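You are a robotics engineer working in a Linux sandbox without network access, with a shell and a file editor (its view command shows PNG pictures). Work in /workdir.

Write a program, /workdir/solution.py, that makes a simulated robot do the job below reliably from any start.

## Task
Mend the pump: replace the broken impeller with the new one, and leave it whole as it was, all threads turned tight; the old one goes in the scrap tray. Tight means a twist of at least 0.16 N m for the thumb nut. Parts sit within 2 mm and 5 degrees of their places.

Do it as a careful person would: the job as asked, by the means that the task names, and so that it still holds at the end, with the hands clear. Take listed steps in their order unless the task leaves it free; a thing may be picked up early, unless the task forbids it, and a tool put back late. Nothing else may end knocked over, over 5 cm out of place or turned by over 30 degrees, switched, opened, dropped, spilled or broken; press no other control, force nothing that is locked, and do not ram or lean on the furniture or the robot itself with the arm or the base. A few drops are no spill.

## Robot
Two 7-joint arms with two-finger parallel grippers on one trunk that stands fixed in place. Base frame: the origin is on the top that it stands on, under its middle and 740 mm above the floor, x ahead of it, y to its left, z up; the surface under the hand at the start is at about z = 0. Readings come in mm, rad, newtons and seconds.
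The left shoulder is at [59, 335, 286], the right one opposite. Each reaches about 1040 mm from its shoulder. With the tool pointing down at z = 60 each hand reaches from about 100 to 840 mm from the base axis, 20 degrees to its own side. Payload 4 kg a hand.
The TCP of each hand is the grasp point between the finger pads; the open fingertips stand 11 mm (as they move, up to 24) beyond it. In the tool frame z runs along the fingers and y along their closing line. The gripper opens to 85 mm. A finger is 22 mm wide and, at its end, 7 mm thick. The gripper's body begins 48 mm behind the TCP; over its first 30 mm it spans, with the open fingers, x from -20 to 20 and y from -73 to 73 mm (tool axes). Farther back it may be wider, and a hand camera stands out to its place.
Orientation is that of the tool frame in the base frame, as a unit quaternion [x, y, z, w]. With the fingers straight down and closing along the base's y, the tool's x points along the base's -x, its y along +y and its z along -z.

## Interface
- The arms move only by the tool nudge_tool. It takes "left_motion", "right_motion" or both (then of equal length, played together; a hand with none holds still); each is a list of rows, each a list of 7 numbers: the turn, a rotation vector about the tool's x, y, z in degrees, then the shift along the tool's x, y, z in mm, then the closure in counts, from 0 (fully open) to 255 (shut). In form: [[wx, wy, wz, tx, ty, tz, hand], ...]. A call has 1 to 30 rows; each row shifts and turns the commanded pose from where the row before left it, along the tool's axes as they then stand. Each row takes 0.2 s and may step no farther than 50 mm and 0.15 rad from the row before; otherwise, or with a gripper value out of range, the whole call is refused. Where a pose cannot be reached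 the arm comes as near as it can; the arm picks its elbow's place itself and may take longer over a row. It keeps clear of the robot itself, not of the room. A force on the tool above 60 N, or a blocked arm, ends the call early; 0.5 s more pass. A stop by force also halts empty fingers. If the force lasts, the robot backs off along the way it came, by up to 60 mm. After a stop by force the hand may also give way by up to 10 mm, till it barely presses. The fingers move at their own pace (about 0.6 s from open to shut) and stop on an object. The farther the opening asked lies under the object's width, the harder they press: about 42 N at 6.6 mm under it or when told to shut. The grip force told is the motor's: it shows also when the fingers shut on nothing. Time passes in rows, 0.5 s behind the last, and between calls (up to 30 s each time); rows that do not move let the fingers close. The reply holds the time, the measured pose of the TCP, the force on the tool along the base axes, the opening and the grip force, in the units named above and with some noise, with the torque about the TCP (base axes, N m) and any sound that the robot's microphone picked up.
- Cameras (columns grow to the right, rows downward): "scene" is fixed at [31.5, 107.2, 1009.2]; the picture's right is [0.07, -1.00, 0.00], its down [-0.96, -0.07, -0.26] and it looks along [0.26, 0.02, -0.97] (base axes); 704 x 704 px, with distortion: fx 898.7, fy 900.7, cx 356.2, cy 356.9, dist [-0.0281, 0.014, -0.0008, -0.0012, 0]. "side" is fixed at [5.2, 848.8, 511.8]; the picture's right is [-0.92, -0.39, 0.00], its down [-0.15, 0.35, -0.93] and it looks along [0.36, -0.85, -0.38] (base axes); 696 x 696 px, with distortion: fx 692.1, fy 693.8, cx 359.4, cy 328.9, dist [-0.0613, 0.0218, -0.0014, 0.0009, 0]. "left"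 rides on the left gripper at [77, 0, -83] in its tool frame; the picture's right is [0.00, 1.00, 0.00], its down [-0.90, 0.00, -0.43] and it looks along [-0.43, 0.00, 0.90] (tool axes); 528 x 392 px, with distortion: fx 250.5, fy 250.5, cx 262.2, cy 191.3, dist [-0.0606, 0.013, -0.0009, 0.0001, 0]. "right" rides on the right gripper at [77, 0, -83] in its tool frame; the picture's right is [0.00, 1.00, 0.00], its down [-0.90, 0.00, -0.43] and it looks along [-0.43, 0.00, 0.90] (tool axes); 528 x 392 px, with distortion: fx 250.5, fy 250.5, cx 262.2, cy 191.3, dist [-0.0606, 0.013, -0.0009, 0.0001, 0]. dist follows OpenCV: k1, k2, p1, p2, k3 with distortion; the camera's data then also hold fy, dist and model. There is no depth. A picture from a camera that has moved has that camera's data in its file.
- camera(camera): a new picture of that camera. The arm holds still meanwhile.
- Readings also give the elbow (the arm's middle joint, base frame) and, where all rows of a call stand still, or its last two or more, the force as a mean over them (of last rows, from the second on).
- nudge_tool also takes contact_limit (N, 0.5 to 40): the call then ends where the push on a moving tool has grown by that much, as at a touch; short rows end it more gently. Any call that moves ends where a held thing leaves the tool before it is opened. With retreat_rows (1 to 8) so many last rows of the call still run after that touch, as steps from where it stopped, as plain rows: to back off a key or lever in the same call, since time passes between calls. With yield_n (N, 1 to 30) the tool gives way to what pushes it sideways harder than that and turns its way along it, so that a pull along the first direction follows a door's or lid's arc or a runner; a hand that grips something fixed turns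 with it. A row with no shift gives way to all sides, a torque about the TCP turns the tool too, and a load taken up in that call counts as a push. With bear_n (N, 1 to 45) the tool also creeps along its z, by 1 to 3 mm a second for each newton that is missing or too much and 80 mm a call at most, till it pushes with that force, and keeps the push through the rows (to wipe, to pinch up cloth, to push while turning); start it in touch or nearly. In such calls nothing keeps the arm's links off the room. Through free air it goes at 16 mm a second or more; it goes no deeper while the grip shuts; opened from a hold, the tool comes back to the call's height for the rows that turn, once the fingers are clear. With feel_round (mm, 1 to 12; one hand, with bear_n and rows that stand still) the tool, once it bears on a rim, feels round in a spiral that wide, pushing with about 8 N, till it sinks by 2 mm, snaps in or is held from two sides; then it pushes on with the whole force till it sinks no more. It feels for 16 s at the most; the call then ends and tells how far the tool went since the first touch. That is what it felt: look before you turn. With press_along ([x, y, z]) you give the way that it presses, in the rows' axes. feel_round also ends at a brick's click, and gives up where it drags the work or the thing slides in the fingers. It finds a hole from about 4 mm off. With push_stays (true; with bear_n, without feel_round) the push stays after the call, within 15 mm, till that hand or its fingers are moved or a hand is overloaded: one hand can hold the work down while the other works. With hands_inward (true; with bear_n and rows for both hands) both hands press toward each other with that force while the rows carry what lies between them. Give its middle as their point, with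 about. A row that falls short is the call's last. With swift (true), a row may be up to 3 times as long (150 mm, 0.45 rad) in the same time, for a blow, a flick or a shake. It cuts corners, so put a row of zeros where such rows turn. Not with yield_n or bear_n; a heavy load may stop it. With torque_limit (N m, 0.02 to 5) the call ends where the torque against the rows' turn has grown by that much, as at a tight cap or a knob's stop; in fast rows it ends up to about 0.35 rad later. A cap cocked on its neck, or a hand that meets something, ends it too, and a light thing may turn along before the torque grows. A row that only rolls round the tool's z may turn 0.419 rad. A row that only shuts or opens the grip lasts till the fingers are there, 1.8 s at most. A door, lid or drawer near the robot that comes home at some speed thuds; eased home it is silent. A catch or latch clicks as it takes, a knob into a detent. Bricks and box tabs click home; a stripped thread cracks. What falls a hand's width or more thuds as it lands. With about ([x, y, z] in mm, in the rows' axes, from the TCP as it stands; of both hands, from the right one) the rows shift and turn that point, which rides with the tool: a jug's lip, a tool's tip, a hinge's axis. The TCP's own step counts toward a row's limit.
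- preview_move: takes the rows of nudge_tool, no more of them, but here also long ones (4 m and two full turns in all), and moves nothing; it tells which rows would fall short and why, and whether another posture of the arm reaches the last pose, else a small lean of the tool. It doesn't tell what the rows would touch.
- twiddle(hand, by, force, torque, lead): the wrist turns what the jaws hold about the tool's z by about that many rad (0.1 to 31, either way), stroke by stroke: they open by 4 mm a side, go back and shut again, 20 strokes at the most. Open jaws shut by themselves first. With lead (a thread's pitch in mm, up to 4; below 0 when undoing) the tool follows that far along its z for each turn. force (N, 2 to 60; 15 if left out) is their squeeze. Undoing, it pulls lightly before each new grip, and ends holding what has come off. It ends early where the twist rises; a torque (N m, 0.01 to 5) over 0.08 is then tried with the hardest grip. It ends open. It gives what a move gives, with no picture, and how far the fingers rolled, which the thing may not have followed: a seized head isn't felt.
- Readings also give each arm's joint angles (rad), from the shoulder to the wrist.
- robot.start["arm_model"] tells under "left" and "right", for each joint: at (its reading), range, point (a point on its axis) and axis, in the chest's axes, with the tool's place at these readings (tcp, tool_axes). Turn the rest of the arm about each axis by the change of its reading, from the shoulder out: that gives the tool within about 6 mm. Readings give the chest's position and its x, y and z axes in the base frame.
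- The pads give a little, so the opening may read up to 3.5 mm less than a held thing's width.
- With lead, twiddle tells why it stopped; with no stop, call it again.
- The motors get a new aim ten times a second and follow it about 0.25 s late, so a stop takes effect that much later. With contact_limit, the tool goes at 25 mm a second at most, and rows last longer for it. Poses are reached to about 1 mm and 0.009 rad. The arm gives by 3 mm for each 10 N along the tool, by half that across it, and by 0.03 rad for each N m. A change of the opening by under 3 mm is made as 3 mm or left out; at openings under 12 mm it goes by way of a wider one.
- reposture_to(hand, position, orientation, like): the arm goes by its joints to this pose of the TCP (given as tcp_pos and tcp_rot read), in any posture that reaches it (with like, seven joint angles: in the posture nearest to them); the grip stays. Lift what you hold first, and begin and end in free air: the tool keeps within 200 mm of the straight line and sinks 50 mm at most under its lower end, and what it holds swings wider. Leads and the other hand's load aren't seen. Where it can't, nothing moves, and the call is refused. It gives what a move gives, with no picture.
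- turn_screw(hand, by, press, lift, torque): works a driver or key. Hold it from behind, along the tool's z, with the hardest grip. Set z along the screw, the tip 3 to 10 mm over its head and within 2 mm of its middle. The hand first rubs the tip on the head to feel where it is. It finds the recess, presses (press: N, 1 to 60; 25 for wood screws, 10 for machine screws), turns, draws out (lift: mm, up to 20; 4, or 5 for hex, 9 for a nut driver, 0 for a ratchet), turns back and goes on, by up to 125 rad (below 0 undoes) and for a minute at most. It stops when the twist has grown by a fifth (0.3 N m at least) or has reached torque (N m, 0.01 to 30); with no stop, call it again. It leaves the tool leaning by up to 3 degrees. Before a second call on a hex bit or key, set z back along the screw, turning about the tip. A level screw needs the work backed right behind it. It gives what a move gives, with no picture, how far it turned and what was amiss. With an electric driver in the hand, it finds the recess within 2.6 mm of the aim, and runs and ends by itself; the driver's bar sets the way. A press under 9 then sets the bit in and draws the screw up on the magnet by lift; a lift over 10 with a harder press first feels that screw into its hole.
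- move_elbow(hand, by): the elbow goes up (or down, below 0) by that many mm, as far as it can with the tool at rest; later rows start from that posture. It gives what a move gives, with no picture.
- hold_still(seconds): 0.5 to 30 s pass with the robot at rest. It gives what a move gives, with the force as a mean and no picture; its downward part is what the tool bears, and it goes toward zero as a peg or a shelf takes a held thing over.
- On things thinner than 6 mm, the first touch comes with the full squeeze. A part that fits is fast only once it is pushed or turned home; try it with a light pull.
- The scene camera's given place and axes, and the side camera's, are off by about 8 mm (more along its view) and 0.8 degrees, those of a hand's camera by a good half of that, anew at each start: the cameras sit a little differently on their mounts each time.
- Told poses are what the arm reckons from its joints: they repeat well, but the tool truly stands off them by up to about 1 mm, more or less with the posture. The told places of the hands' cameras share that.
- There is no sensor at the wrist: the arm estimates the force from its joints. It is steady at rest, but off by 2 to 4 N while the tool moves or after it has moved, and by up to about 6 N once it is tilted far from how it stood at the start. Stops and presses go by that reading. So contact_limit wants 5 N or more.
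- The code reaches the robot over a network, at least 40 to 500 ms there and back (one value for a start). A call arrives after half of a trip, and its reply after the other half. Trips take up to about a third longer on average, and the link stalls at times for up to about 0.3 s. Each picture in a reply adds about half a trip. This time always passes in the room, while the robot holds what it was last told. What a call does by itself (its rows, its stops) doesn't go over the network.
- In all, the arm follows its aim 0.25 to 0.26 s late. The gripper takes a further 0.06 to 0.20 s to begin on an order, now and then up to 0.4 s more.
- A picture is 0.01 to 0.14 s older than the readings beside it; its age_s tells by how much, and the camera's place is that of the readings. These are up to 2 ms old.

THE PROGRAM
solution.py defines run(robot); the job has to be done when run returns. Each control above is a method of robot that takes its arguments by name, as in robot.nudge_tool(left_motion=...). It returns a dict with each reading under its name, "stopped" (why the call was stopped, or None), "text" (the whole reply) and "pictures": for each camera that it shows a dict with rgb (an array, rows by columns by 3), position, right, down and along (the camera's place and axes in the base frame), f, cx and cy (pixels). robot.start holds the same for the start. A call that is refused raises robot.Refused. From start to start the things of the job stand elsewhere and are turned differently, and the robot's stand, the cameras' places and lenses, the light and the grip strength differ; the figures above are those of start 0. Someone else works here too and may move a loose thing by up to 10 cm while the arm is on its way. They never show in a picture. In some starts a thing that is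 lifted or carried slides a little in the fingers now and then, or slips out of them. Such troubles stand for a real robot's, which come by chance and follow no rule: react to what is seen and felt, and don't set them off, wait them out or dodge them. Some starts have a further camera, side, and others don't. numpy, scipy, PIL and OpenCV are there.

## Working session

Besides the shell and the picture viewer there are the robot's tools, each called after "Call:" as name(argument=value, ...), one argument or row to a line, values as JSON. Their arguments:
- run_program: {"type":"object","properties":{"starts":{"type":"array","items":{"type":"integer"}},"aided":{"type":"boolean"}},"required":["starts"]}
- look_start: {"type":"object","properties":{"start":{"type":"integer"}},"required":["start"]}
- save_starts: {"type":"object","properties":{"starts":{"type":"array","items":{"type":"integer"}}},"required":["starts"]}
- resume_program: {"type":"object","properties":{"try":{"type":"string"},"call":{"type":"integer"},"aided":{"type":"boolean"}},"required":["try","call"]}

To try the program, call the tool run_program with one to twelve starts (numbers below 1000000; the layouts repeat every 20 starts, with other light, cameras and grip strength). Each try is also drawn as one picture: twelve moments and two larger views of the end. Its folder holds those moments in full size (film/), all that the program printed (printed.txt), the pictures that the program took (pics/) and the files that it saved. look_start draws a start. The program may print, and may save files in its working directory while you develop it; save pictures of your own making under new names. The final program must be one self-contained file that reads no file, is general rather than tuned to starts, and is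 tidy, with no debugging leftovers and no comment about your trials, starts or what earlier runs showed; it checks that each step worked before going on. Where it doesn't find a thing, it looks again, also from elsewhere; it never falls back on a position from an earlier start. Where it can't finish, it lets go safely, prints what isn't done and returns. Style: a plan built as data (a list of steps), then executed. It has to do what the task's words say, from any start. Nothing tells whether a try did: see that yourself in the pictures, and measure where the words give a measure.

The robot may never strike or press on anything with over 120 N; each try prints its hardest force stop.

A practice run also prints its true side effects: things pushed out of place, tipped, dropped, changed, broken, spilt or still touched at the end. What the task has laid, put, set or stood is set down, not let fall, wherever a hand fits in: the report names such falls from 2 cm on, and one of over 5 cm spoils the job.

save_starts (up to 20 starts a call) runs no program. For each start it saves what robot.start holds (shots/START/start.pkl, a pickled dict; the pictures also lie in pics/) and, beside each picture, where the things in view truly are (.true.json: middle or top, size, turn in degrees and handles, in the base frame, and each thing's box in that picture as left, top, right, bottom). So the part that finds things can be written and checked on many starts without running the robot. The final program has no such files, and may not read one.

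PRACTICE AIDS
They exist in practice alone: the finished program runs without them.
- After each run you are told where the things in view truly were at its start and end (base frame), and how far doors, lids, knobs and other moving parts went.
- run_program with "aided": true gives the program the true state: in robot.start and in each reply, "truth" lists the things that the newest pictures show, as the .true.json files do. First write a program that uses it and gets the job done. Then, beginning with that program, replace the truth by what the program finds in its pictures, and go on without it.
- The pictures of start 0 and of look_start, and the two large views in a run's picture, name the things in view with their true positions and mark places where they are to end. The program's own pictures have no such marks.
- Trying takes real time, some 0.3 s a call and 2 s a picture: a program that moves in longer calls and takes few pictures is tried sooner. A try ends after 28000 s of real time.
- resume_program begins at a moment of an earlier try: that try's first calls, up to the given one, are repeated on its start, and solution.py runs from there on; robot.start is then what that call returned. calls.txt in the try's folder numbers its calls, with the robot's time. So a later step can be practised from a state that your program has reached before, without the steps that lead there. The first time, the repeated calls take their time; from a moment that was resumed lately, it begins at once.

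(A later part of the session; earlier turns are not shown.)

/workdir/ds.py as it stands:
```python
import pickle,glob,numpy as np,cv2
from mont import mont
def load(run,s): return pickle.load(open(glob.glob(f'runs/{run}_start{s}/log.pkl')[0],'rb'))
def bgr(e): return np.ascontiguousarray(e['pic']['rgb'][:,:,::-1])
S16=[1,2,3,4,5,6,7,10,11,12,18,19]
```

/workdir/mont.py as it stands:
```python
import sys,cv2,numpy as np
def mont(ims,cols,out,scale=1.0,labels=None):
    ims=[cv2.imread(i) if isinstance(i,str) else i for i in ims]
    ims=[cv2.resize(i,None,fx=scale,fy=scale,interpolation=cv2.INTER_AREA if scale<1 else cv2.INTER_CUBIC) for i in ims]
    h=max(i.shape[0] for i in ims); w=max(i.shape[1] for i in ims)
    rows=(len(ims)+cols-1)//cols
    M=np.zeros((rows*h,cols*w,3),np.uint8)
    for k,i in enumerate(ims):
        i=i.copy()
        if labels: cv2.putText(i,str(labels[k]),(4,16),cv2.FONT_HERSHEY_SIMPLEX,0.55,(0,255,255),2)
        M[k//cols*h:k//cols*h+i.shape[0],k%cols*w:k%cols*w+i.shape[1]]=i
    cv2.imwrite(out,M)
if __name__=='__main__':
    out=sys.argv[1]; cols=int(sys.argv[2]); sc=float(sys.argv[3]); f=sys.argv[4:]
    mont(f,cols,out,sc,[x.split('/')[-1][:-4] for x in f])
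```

View /workdir/v/a.png

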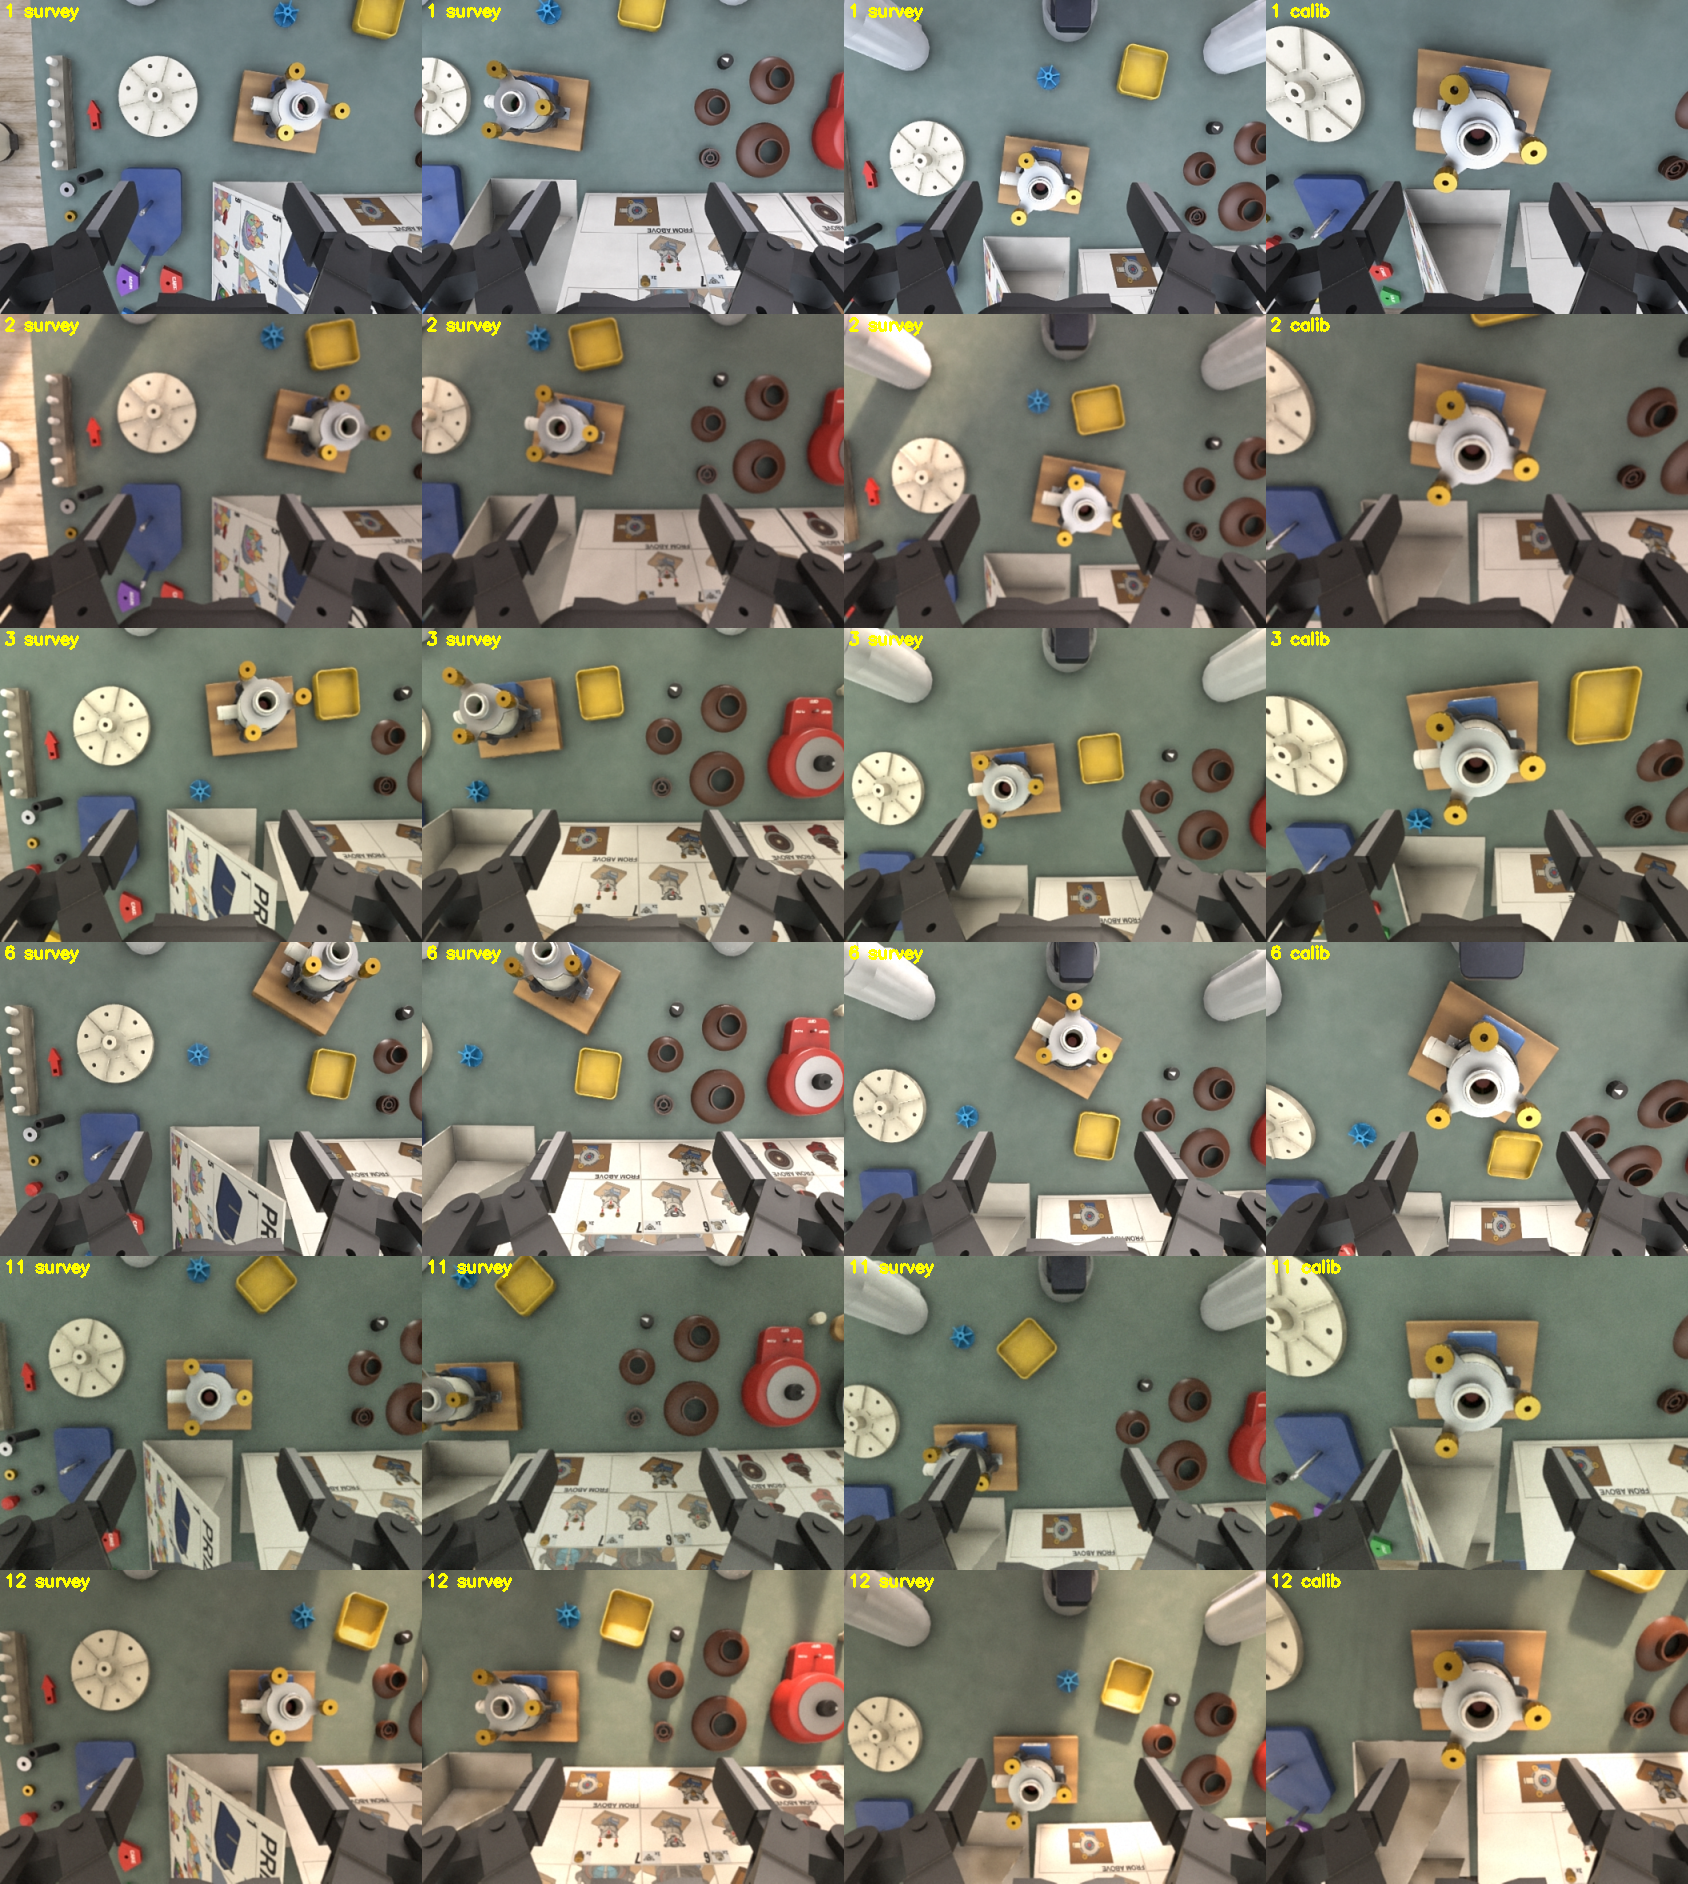

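```bash
cd /workdir; cat > col.py <<'E'
from ds import *
np.set_printoptions(precision=2,suppress=True,linewidth=200)
def proj(p,X):
    R=np.array([p['right'],p['down'],p['along']]); c=(np.atleast_2d(X)-p['position'])@R.T; x=c[:,:2]/c[:,2:]
    r2=(x**2).sum(1,keepdims=True); d=p['dist']; x=x*(1+d[0]*r2+d[1]*r2**2)
    return x*p['f']+[p['cx'],p['cy']]
def matcol(rgb):
    px=rgb[:230:3,::3].reshape(-1,3).astype(float)+4; l=np.log(px); f=np.c_[l[:,0]-l[:,1],l[:,2]-l[:,1],l.mean(1)*0.2]
    m=np.median(f,0)
    for r in (0.15,0.1,0.07,0.07): k=np.linalg.norm(f-m,axis=1)<r; m=f[k].mean(0)
    return np.median(px[k],0)
def rz(a): a=np.radians(a); return np.array([[np.cos(a),-np.sin(a),0],[np.sin(a),np.cos(a),0],[0,0,1]])
for s in S16:
    L=load('016',s); out={}
    for e in L[1:]:
        if e['tag'] not in('survey','calib','over','near'): continue
        rgb=e['pic']['rgb']; m=matcol(rgb); out.setdefault('mat',[]).append(m)
        T={t['name']:t for t in e['truth'] if 'centre' in t}
        def samp(name,X):
            for u in proj(e['pic'],X):
                if 2<u[0]<525 and 2<u[1]<225:
                    l=np.log((rgb[int(u[1]+.5),int(u[0]+.5)]+4.)/m); out.setdefault(name,[]).append([l[0]-l[1],l[2]-l[1],l.max()])
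        if 'pump motor' in T and e['tag'] in('calib',):
            t=T['pump motor']; c=np.r_[t['centre'][:2],0]; R=rz(t['yaw'])
            samp('wood',c+np.array([[72,58,18],[-72,58,18],[-72,-58,18],[72,-58,18]])@R.T)
            samp('nut',np.concatenate([c+(np.array([[7,0,134],[-7,0,134],[0,7,134],[0,-7,134]])+rz(a)@[51.5,0,0])@R.T for a in (60,180,300)]))
            samp('ring',c+np.array([rz(a)@[30,0,112] for a in range(0,360,30)])@R.T)
        if 'scrap tray' in T and e['tag']=='survey': samp('tray',np.array(T['scrap tray']['centre'])+[[0,0,0],[10,10,0],[-10,10,0]])
        if 'new impeller' in T and e['tag']=='over': samp('imp',np.array(T['new impeller']['centre'])+[[12,0,0],[0,12,0],[-12,0,0],[0,-12,0]])
    M=np.array(out.pop('mat')); print(s,'mat',M[0].round(),M[3].round(),M[-1].round(),*[f"{k} {np.median(v,0)}" for k,v in out.items()])
E
python col.py
```

```text
1 mat [117. 135. 137.] [118. 136. 138.] [135. 154. 156.] tray [ 0.29 -0.86  0.67] wood [ 0.33 -0.24  0.48] nut [ 0.31 -0.51  0.37] ring [0.12 0.04 0.41] imp [-0.58  0.34  0.3 ]
2 mat [105. 109. 100.] [107. 112. 103.] [111. 113. 104.] tray [ 0.28 -0.83  0.67] wood [ 0.32 -0.26  0.49] nut [ 0.31 -0.78  0.44] ring [0.1  0.06 0.5 ] imp [-0.59  0.38  0.26]
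3 mat [117. 128. 112.] [119. 131. 114.] [102. 114. 100.] tray [ 0.28 -0.85  0.65] wood [ 0.33 -0.28  0.46] nut [ 0.31 -0.82  0.36] ring [0.11 0.05 0.45] imp [-0.67  0.42  0.04]
4 mat [ 96. 105.  93.] [101. 109.  96.] [107. 118. 103.] tray [ 0.28 -0.77  0.64] wood [ 0.31 -0.28  0.48] nut [ 0.34 -0.85  0.43] ring [0.1  0.06 0.5 ] imp [-0.63  0.42 -0.03]
5 mat [110. 128. 126.] [104. 121. 118.] [109. 126. 123.] tray [ 0.29 -0.86  0.72] wood [ 0.31 -0.26  0.47] nut [ 0.37 -0.89  0.4 ] ring [0.11 0.05 0.46] imp [-0.53  0.39 -0.09]
6 mat [118. 129. 119.] [133. 145. 133.] [131. 143. 132.] tray [ 0.27 -0.78  0.65] wood [ 0.31 -0.27  0.43] nut [ 0.34 -0.76  0.3 ] ring [0.1  0.06 0.45] imp [-0.81  0.4   0.21]
7 mat [111. 127. 122.] [ 96. 108. 104.] [109. 123. 119.] tray [ 0.29 -0.77  0.73] wood [ 0.32 -0.26  0.5 ] nut [ 0.35 -0.86  0.34] ring [0.11 0.06 0.47] imp [-0.73  0.41  0.11]
10 mat [116. 137. 130.] [130. 152. 145.] [110. 129. 123.] tray [ 0.28 -0.72  0.66] wood [ 0.32 -0.27  0.49] nut [ 0.31 -0.62  0.35] ring [0.12 0.05 0.43] imp [-0.61  0.32  0.6 ]
11 mat [101. 114.  99.] [113. 128. 111.] [106. 118. 103.] tray [ 0.3  -0.79  0.62] wood [ 0.32 -0.27  0.43] nut [ 0.33 -0.86  0.47] ring [0.11 0.06 0.42] imp [-1.11  0.46 -0.3 ]
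12 mat [ 97. 100.  85.] [105. 107.  92.] [133. 130. 105.] tray [ 0.31 -0.83  0.79] wood [ 0.34 -0.31  0.57] nut [ 0.3  -0.86  0.4 ] ring [0.07 0.06 0.52] imp [-0.74  0.43  0.09]
18 mat [143. 156. 146.] [146. 158. 148.] [133. 144. 134.] tray [ 0.16 -0.71  0.57] wood [ 0.31 -0.26  0.46] nut [ 0.28 -0.71  0.45] ring [0.1  0.05 0.45] imp [-0.77  0.37  0.27]
19 mat [ 94. 109. 110.] [ 95. 110. 111.] [ 99. 115. 115.] tray [ 0.27 -0.74  0.69] wood [ 0.33 -0.26  0.47] nut [ 0.35 -0.9   0.53] ring [0.11 0.05 0.49] imp [-0.68  0.4   0.11]
```

```bash
cd /workdir; python - <<'E'
from ds import *
def crop(f,x,y,r=60,z=4):
    im=cv2.imread(f); return cv2.resize(im[max(0,y-r):y+r,max(0,x-r):x+r],None,fx=z,fy=z,interpolation=cv2.INTER_CUBIC)
mont([f'runs/007_start0/pics/{n}_right.png' for n in (159,166,170,174,200,206,210,214,240,247,251,255)],4,'v/a.png',0.8,(159,166,170,174,200,206,210,214,240,247,251,255))
P='runs/014_start0/pics/'
mont([crop(P+'346_right.png',263,215,50),crop(P+'349_right.png',263,235,50),crop(P+'372_right.png',263,235,50),crop('runs/010_start0/pics/366_right.png',70,50,50),crop('runs/010_start0/pics/369_right.png',263,235,50),crop('runs/010_start0/pics/349_right.png',263,235,50),crop('runs/010_start0/pics/359_right.png',263,235,100,2),crop('runs/010_start0/pics/435_right.png',245,210,100,2)],4,'v/b.png')
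E
```

```text
(no output)
```

View /workdir/v/a.png

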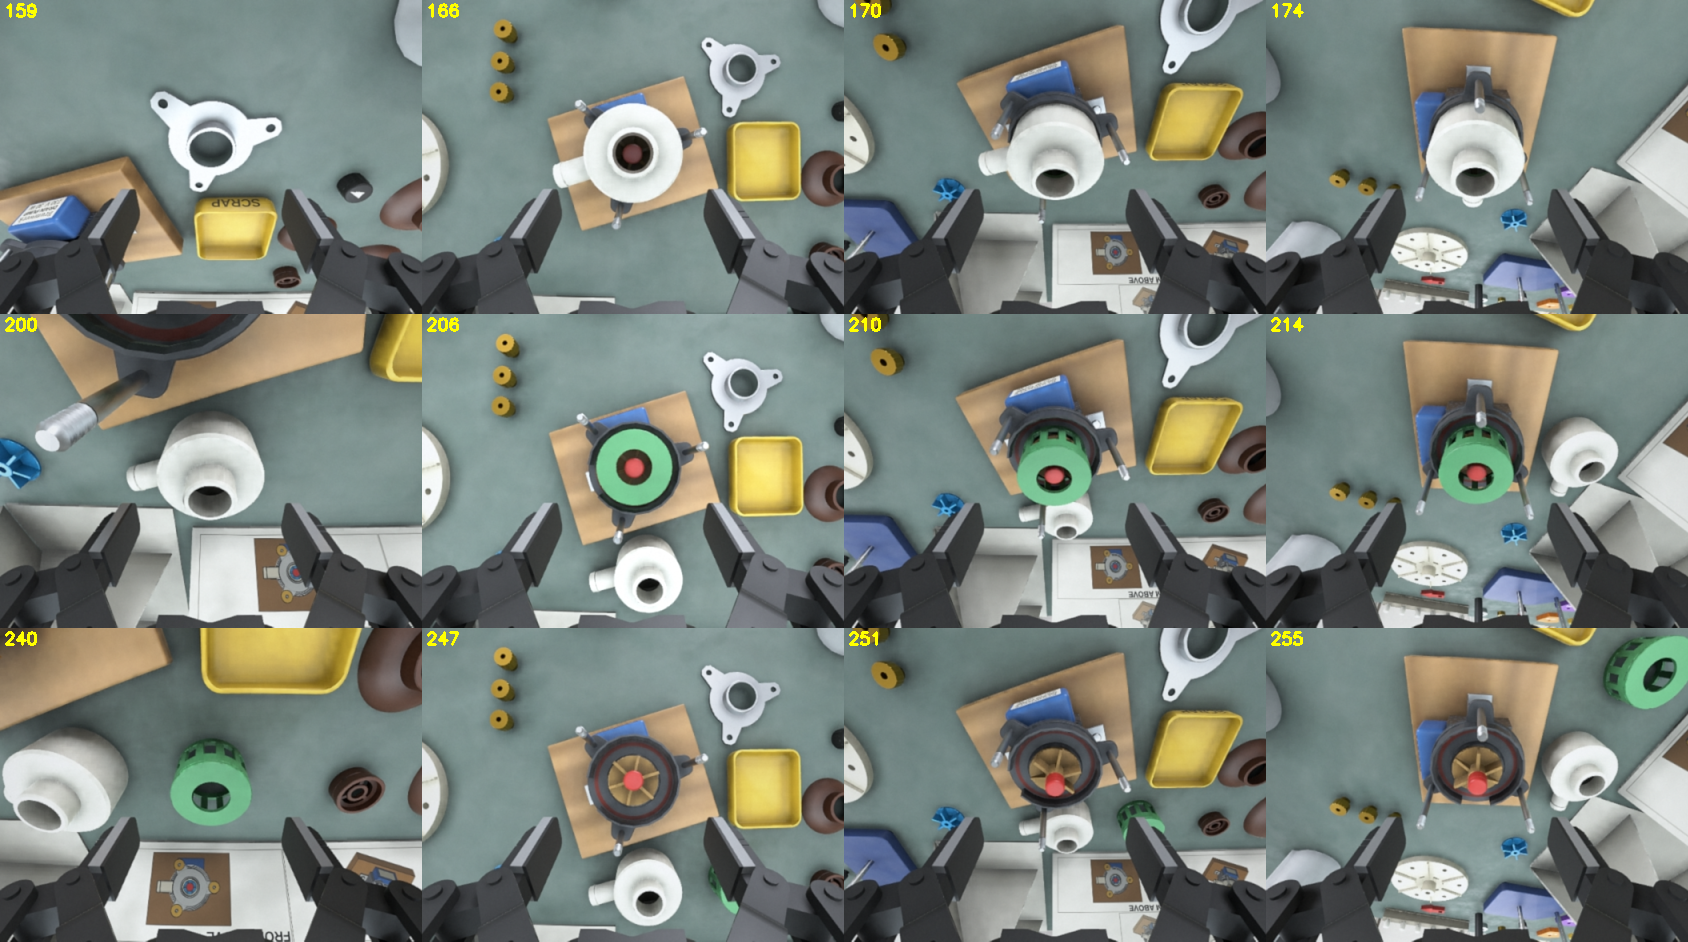

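View /workdir/v/b.png

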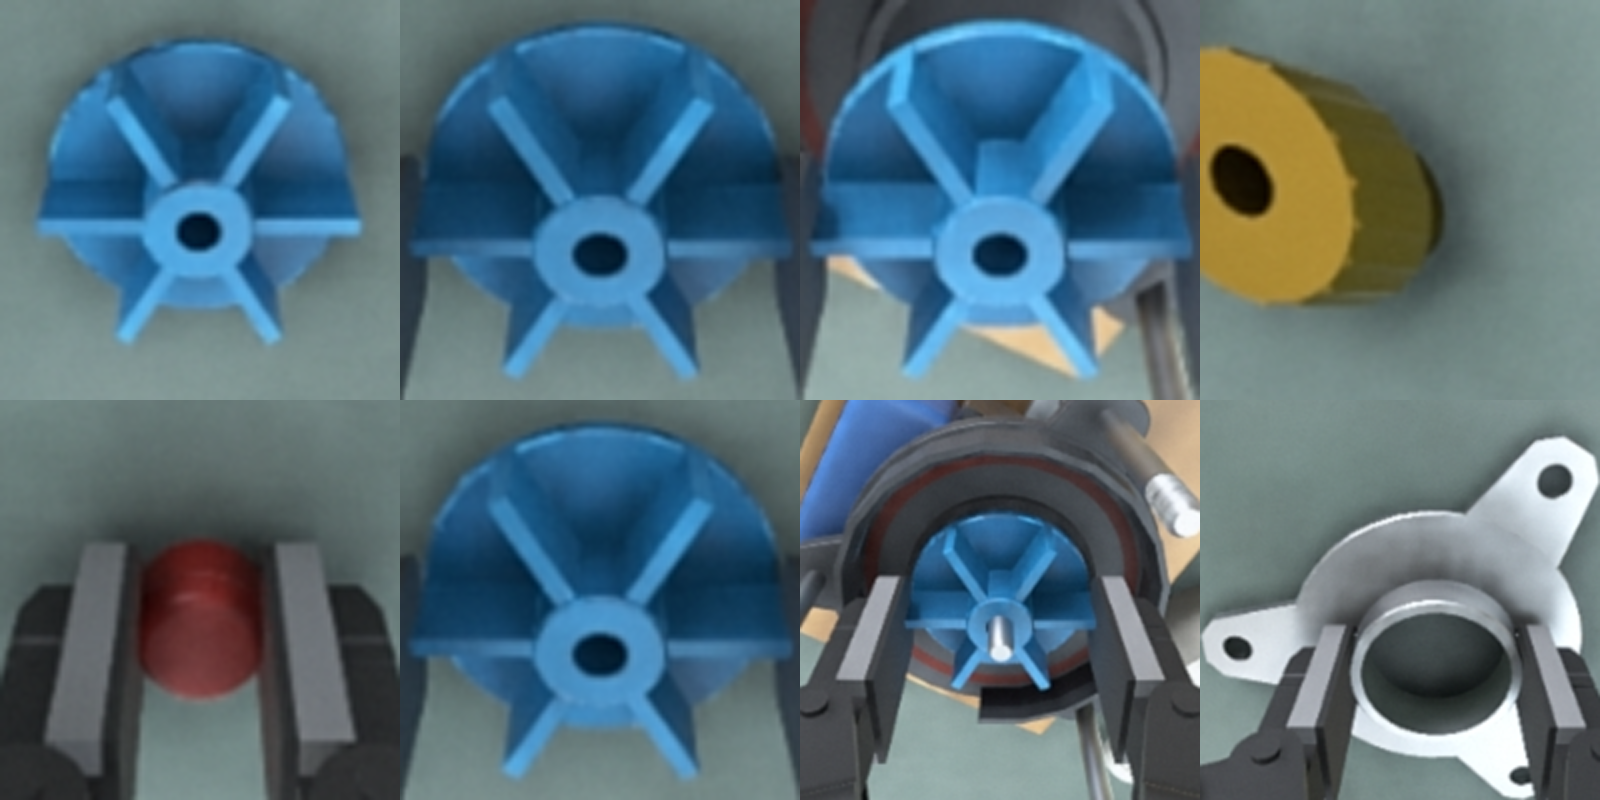

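```bash
cd /workdir; cat e11.py; cut -c1-230 runs/014_start0/printed.txt | tail -42
```

```text
def trial(R,c,z,zc,yaw,tag,offs):
    for o in offs:
        xy=c+np.array(o[:2]); y=yaw+(o[2] if len(o)>2 else 0)
        R.go([*R.p[:2],zc+4],step=8); R.go([*xy,zc+4],down(y)); e=R.p[:2]-c
        R.go([*xy,z-3],step=3,contact_limit=6); print(tag,o,'hover off',e,'end off',R.p[:2]-c,'above seat %.1f'%(R.p[2]-z),R.F,bool(R.o['stopped']))
    R.go([*R.p[:2],zc+4],step=8); R.cam(); things(R.truth,['pump motor'])
def run(robot):
    L=Arm(robot,'left'); R=Arm(robot,'right')
    R.upd(robot.reposture_to(hand='right',position=[300,-130,250],orientation=list(Rot.from_matrix(down(-25)).as_quat()),like=[0.6,0.2,-0.2,2.0,0,0.9,1.6]))
    c=np.array([276,34.1]); offs=[(1,0),(-1,0),(0,1.7),(0,-1.7),(2.5,0),(-2.5,0)]
    z=8+tip(46); pick(R,(408,-134),z,46,-25); R.go([*c,200],down(-43)); trial(R,c,z+71,z+96,-43,'imp',offs); R.go([*c,R.p[2]]); R.go([*c,z+68],step=3,contact_limit=6); R.show('in')
    R.width(53); R.go([*c,200]);
    z=3+tip(16); pick(R,(330,-120),z,16,-43); R.go([*c,200]); trial(R,c,z+88.5,z+96,-43,'cap',offs)
    R.go([*c,R.p[2]]); R.go([*c,z+80],step=2,contact_limit=18); R.show('in')
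    R.width(26); R.go([*c,200]);
    z=26+tip(58); pick(R,(400.4,160.2),z,58,-43); R.go([*c,200]); trial(R,c,z+66,z+72,-43,'trap',offs); R.go([*c,R.p[2]]); R.go([*c,z+63],step=3,contact_limit=6); R.show('in'); R.width(68); R.go([*c,200])
    z=47+tip(33); pick(R,(399.6,49.5),z,33,-43,230); R.go([*c,230]); trial(R,c,z+66,z+79,-43,'housing',offs[2:]+[(0,0,6),(0,0,-12)]); R.go([*c,R.p[2]],down(-43)); R.go([*c,z+63],step=3,contact_limit=6); R.show('in');  R.width(44); R.go([*c,200]);
    z=5.5+tip(41); pick(R,(170.5,169.9),z,41,-43); R.go([*c,200]); trial(R,c,z+109,z+127,-43,'ring',offs[2:]+[(0,0,2),(0,0,-3)]); R.go([*c,R.p[2]],down(-43)); R.go([*c,z+106],step=3,contact_limit=6); R.show('in'); R.width(52); R.go([*c,200]);
    s=c+51.5*np.array([np.cos(np.radians(-133)),np.sin(np.radians(-133))])
    z=10+tip(24); pick(R,(200,-130),z,24,-43); R.go([*s,200]); trial(R,s,z+119,z+121,-43,'nut',offs)
cap (-1, 0) hover off [-1.4  0.9] end off [-0.5  0. ] above seat 0.3 [-1.4 -2.1  1. ] True
cap (0, 1.7) hover off [-0.5  1.4] end off [-0.3  2. ] above seat 7.1 [-0.9 -0.8  0.4] True
cap (0, -1.7) hover off [ 0.3 -1. ] end off [-0.2 -0.6] above seat 0.6 [-0.5  1.1  0.9] True
cap (2.5, 0) hover off [2.8 0.9] end off [2.7 1.1] above seat 7.2 [ 1.1 -2.1  1.1] True
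cap (-2.5, 0) hover off [-2.   0.1] end off [-2.6  0.9] above seat 7.2 [ 0.2 -1.2  0.5] True
     pump motor [276.0, 34.0, 61.0] -73.0 0 [0.0, 121.0]
in             t=886.1 p=[276.1  34.1 114.4] ypr=[-43.2   0.1  -0. ] F=[ 0.4 -1.3  1. ] T=[ 0.17 -0.1   0.19] w=16.0 ff=41.6 stopped in row 11 (right hand): the force on the tool changed by as much as ['heard: snap']
grip           t=898.0 p=[400.3 160.   45.2] ypr=[-43.1  -0.3  -0.2] F=[ 0.4 -2.  -0.3] T=[ 0.28 -0.09  0.06] w=57.7 ff=41.7  
trap (1, 0) hover off [ 0.8 -0.4] end off [0.2 0.3] above seat 0.2 [ 0.6 -0.5  0.6] True
trap (-1, 0) hover off [-0.7 -0.2] end off [-0.5 -0.1] above seat 0.3 [ 1.5 -1.1  0.3] True
trap (0, 1.7) hover off [0.1 1.4] end off [-0.3  0.7] above seat 0.3 [ 0.9 -2.1 -0.9] True
trap (0, -1.7) hover off [ 0.1 -1.5] end off [ 0.3 -0.9] above seat -0.0 [-0.1 -1.1 -0.1] True
trap (2.5, 0) hover off [ 2.2 -0.4] end off [ 2.2 -0.1] above seat 4.1 [-0.3 -2.   0.1] True
trap (-2.5, 0) hover off [-2.6  0.1] end off [-0.7 -0.3] above seat 0.4 [ 2.6 -1.6  1. ] True
     pump motor [276.0, 34.0, 61.0] -73.0 0 [0.0, 121.0]
in             t=932.5 p=[276.3  34.5 111. ] ypr=[-43.   -0.1  -0.2] F=[ 0.8 -1.6  0.7] T=[ 0.22 -0.06  0.22] w=57.7 ff=41.2 stopped in row 5 (right hand): the force on the tool changed by as much as  
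grip           t=942.6 p=[399.6  49.   70.2] ypr=[-42.6   0.   -0.3] F=[-0.7 -2.2 -1.4] T=[ 0.27 -0.25  0.15] w=33.9 ff=41.1  
housing (0, 1.7) hover off [0.1 2.7] end off [-0.1  0.3] above seat 0.3 [ 0.1 -2.2  1.8] True
housing (0, -1.7) hover off [-0.5 -1.1] end off [ 0.3 -1.9] above seat 0.5 [ 0.7 -1.3  1.5] True
housing (2.5, 0) hover off [ 2.5 -0.8] end off [ 1.6 -0.2] above seat 0.4 [-2.4 -1.5 -0.5] True
housing (-2.5, 0) hover off [-3.3 -0.6] end off [-1.2 -0.5] above seat 0.8 [ 2.3 -1.   0.3] True
housing (0, 0, 6) hover off [-0.4  0.1] end off [ 0.8 -1. ] above seat 0.7 [ 0.6 -2.1  0.2] True
housing (0, 0, -12) hover off [0. 0.] end off [-0.5  1.5] above seat 4.8 [-0.9 -0.9 -0.6] True
     pump motor [276.0, 34.0, 61.0] -73.0 0 [0.0, 121.0]
in             t=980.0 p=[276.7  34.3 136.2] ypr=[-43.1   0.1  -0.1] F=[-0.3 -1.5 -0.7] T=[ 0.23 -0.14  0.11] w=33.9 ff=41.4 stopped in row 7 (right hand): the force on the tool changed by as much as  
grip           t=991.6 p=[169.7 170.3  27.4] ypr=[-43.1   0.1  -0.1] F=[ 1.4 -1.3  1.4] T=[0.26 0.1  0.06] w=40.6 ff=42.0  
ring (0, 1.7) hover off [-0.2  2.2] end off [-0.3  1.5] above seat 11.8 [ 0.8 -1.9 -1.3] True
ring (0, -1.7) hover off [-0.1 -1.3] end off [ 0.3 -1.6] above seat 12.3 [ 0.  -2.9  1.2] True
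ring (2.5, 0) hover off [ 2.5 -0.1] end off [3.2 0. ] above seat 17.6 [-0.2 -2.3  0.9] True
ring (-2.5, 0) hover off [-2.1 -0.2] end off [-2.2  0.2] above seat 11.2 [-0.1 -0.6  0.6] True
ring (0, 0, 2) hover off [0.4 0.6] end off [ 0.3 -0.2] above seat -0.2 [ 0.4 -1.1  1.1] True
ring (0, 0, -3) hover off [0.6 0.5] end off [-0.1  0.1] above seat 11.8 [ 0.9 -0.5  1. ] True
     pump motor [276.0, 34.0, 61.0] -73.0 0 [0.0, 121.0]
in             t=1024.5 p=[275.5  34.  148. ] ypr=[-42.9  -0.2   0.2] F=[ 2.5 -2.1 -0.6] T=[0.23 0.17 0.2 ] w=40.6 ff=41.5 stopped in row 6 (right hand): the force on the tool changed by as much as  
grip           t=1034.4 p=[ 200.5 -130.    33.3] ypr=[-42.9   0.    0. ] F=[ 0.  -1.7 -0.2] T=[ 0.32 -0.15  0.2 ] w=24.2 ff=41.8  
nut (1, 0) hover off [1.92 0.36] end off [ 0.42 -0.04] above seat -0.5 [ 1.4 -0.9  1.9] True
nut (-1, 0) hover off [-0.68 -0.14] end off [-1.98 -1.04] above seat -0.2 [ 0.7 -4.2  0.8] True
nut (0, 1.7) hover off [0.02 1.06] end off [0.32 2.06] above seat 2.2 [ 0.9 -1.5 -0.3] True
nut (0, -1.7) hover off [ 0.22 -2.04] end off [ 0.12 -1.94] above seat 2.3 [ 0.6 -1.3 -0.3] True
nut (2.5, 0) hover off [1.92 0.16] end off [2.22 0.06] above seat 2.3 [-0.1 -1.2 -0.1] True
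nut (-2.5, 0) hover off [-1.98 -0.14] end off [-3.28 -1.04] above seat 0.4 [-1.6 -2.5  2.1] True
     pump motor [272.0, 32.0, 61.0] -74.0 0 [0.0, 121.0]
```

```bash
cd /workdir; cat e9.py; echo ------; cat e10.py; for r in 011 012 013; do echo "== $r"; cut -c1-260 runs/${r}_start0/printed.txt | sed -e 's/ypr=\[[^]]*\]//' -e 's/  */ /g' | tail -16; done
```

```text
def run(robot):
    L=Arm(robot,'left'); R=Arm(robot,'right')
    R.go([276,34,230],down(-90),grip=G(33)); print(R.q)
    for a,m in ((-22.5,4),(22.5,8),(-22.5,8),(15,6),(15,6),(-8,11)):
        R.play([[0,0,a,0,0,0,G(33)]]*m); R.show('roll'); print(R.q)
    c=np.array([276,34.1])
    for k,(xy,ang) in enumerate((((200,-130),-133),((161,-129),-13))):
        s=c+51.5*np.array([np.cos(np.radians(ang)),np.sin(np.radians(ang))])
        z=10+tip(24); pick(R,xy,z,24,-20); insert(R,s,z+119,z+121,-20,'nut')
        R.cam(); things(R.truth,['thumb nut'])
        R.play([[0,0,0,0,0,1.5,255]]+[[0,0,10,0,0,0,255]]*4+[[0,0,20,0,0,0.1,255]]*6); R.show('first'); print(R.q)
        R.play([[0,0,0,0,0,-3,255]]+[[0,0,0,0,0,0,255]]*2); R.show('pull'); R.play([[0,0,0,0,0,2,255]])
        R.play([[0,0,0,0,0,0,G(33)]]+[[0,0,-20,0,0,0,G(33)]]*8); R.cam(); things(R.truth,['thumb nut'])
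        for i in range(14):
            R.play([[0,0,0,0,0,0,255]]+[[0,0,20,0,0,0.1*(j%2),255] for j in range(8)],torque_limit=0.12); R.show('stroke')
            if R.o['stopped']: print(R.o['stopped']); break
            R.play([[0,0,0,0,0,0,G(33)]]+[[0,0,-20,0,0,0,G(33)]]*8)
        R.cam(); things(R.truth,['thumb nut','pump motor','clamp ring'])
        R.width(33); R.go(R.p,down(-40))
        R.tw(by=6.28,force=40,torque=0.25,lead=1.0); R.show('tw')
        R.cam(); things(R.truth,['thumb nut','pump motor','clamp ring'])
------
def run(robot):
    L=Arm(robot,'left'); R=Arm(robot,'right')
    def tighten(tq):
        for i in range(5):
            o=R.tw(by=2.5,force=20,torque=tq,lead=1.0); R.show('tw'); print(o['stopped'], {k:v for k,v in o.items() if not k.startswith(('left','right','chest','text','truth','pic'))}); R.cam(); things(R.truth,['thumb nut','pump motor','clamp ring'])
            turn(R,-20)
            if o['stopped']: break
    tighten(0.22)
    R.hand(255); R.still(); R.show('grip')
    for i in range(8):
        R.play([[0,0,0.5,0,0,0,255]]*2+[[0,0,0,0,0,0,255]]*2); R.show('twist')
    R.width(33); R.cam(); things(R.truth,['thumb nut','pump motor','clamp ring'])
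    tighten(0.3)
== 011
 thumb nut [241.0, -4.0, 128.0] 112.0 0 [117.0, 138.0]
stroke t=1073.6 p=[ 172.9 -118.2 198.9] F=[ 1. -0.3 0.2] T=[ 0.09 -0.04 0.1 ] w=0.0 ff=33.5 
stroke t=1080.0 p=[ 172.6 -118.2 198.5] F=[ 0.6 -1.3 -1. ] T=[ 0.2 -0.03 0.1 ] w=0.0 ff=34.0 
stroke t=1085.8 p=[ 172.6 -117.8 198.3] F=[ 0.5 0.2 -1.2] T=[-0.02 -0.12 0.09] w=0.0 ff=33.8 stopped in row 5 (right hand): the torque grew by the amount asked; the com 
stopped in row 5 (right hand): the torque grew by the amount asked; the commanded pose is now the measured one
 pump motor [275.0, 34.0, 61.0] -73.0 0 [0.0, 121.0]
 clamp ring [272.0, 44.0, 117.0] -73.0 0 [109.0, 124.0]
 thumb nut [161.0, -129.0, 11.0] -20.0 0 [0.0, 21.0]
 thumb nut [121.0, -127.0, 11.0] -13.0 0 [0.0, 21.0]
 thumb nut [241.0, -4.0, 128.0] 112.0 0 [117.0, 138.0]
tw t=1093.4 p=[ 172.4 -118.2 198.4] F=[ 0.1 -1.8 -1.1] T=[ 0.31 -0.12 0.12] w=0.0 ff=33.4 the jaws are shut, and hold nothing ['fingers rolled: 0.0', 'strokes: 0']
 pump motor [275.0, 34.0, 61.0] -73.0 0 [0.0, 121.0]
 clamp ring [272.0, 44.0, 117.0] -73.0 0 [109.0, 124.0]
 thumb nut [161.0, -129.0, 11.0] -20.0 0 [0.0, 21.0]
 thumb nut [121.0, -127.0, 11.0] -13.0 0 [0.0, 21.0]
 thumb nut [241.0, -4.0, 128.0] 112.0 0 [117.0, 138.0]
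== 012
 thumb nut [121.0, -127.0, 11.0] -13.0 0 [0.0, 21.0]
 thumb nut [240.0, -4.0, 124.0] 137.0 0 [114.0, 135.0]
 pump motor [275.0, 34.0, 61.0] -73.0 0 [0.0, 121.0]
 clamp ring [271.0, 44.0, 117.0] -73.0 0 [109.0, 124.0]
grip t=1070.3 p=[240.3 -3.7 147. ] F=[-0.1 0. -0.8] T=[-0.25 -0.1 -0.04] w=23.8 ff=42.0 
twist t=1071.8 p=[240.3 -3.7 147. ] F=[-0.1 0.8 -1. ] T=[-0.24 -0.15 0. ] w=23.8 ff=41.8 
twist t=1073.2 p=[240.3 -3.7 147. ] F=[ 0.3 0.8 -0.6] T=[-0.17 -0.08 0.09] w=23.8 ff=41.7 
twist t=1074.7 p=[240.3 -3.7 147. ] F=[ 0.5 0.8 -0.8] T=[-0.17 -0.11 0.1 ] w=23.8 ff=42.1 
twist t=1076.2 p=[240.3 -3.8 147. ] F=[ 0.3 0.7 -1.1] T=[-0.14 -0.15 0.11] w=23.8 ff=41.8 
twist t=1077.6 p=[240.3 -3.8 147. ] F=[ 0.2 0.6 -1. ] T=[-0.16 -0.15 0.17] w=23.8 ff=42.5 
twist t=1079.1 p=[240.3 -3.8 147. ] F=[ 0.3 0.6 -0.9] T=[-0.07 -0.16 0.11] w=23.8 ff=41.6 
 pump motor [275.0, 34.0, 61.0] -73.0 0 [0.0, 121.0]
 clamp ring [271.0, 44.0, 117.0] -73.0 0 [109.0, 124.0]
 thumb nut [161.0, -129.0, 11.0] -20.0 0 [0.0, 21.0]
 thumb nut [121.0, -127.0, 11.0] -13.0 0 [0.0, 21.0]
 thumb nut [240.0, -4.0, 124.0] 131.0 0 [114.0, 135.0]
== 013
twist t=1157.9 p=[240.1 -4.4 145.1] F=[ 1.8 -1.4 0.5] T=[0.13 0.14 0.49] w=23.0 ff=41.5 
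twist t=1159.4 p=[240. -4.4 145.1] F=[ 1.7 -0.8 0.1] T=[0.13 0.21 0.59] w=23.8 ff=42.5 
twist t=1160.8 p=[240. -4.3 145.1] F=[ 1.6 -1.1 0.3] T=[0.13 0.11 0.59] w=23.8 ff=41.9 
twist t=1162.3 p=[239.8 -4.2 145.3] F=[ 1.6 -1.2 0.2] T=[0.12 0.14 0.53] w=23.8 ff=41.6 
 pump motor [274.0, 33.0, 61.0] -73.0 0 [0.0, 121.0]
 clamp ring [270.0, 44.0, 122.0] -72.0 8 [105.0, 139.0]
 thumb nut [161.0, -129.0, 11.0] -20.0 0 [0.0, 21.0]
 thumb nut [121.0, -127.0, 11.0] -13.0 0 [0.0, 21.0]
 thumb nut [240.0, -4.0, 122.0] -157.0 0 [112.0, 133.0]
tw t=1176.5 p=[239.4 -3.7 145.1] F=[ 2. -1.2 0.1] T=[0.14 0.16 0.28] w=35.1 ff=0.1 the twist at the wrist rose to the torque asked for ['fingers rolled: 0.401', 'strokes: 2']
the twist at the wrist rose to the torque asked for {'stopped': 'the twist at the wrist rose to the torque asked for', 'clock': 1176.5, 'fingers rolled': 0.401, 'strokes': 2}
 pump motor [274.0, 33.0, 61.0] -73.0 0 [0.0, 121.0]
 clamp ring [270.0, 44.0, 122.0] -72.0 8 [105.0, 139.0]
 thumb nut [161.0, -129.0, 11.0] -20.0 0 [0.0, 21.0]
 thumb nut [121.0, -127.0, 11.0] -13.0 0 [0.0, 21.0]
 thumb nut [240.0, -4.0, 122.0] -156.0 0 [112.0, 133.0]
```

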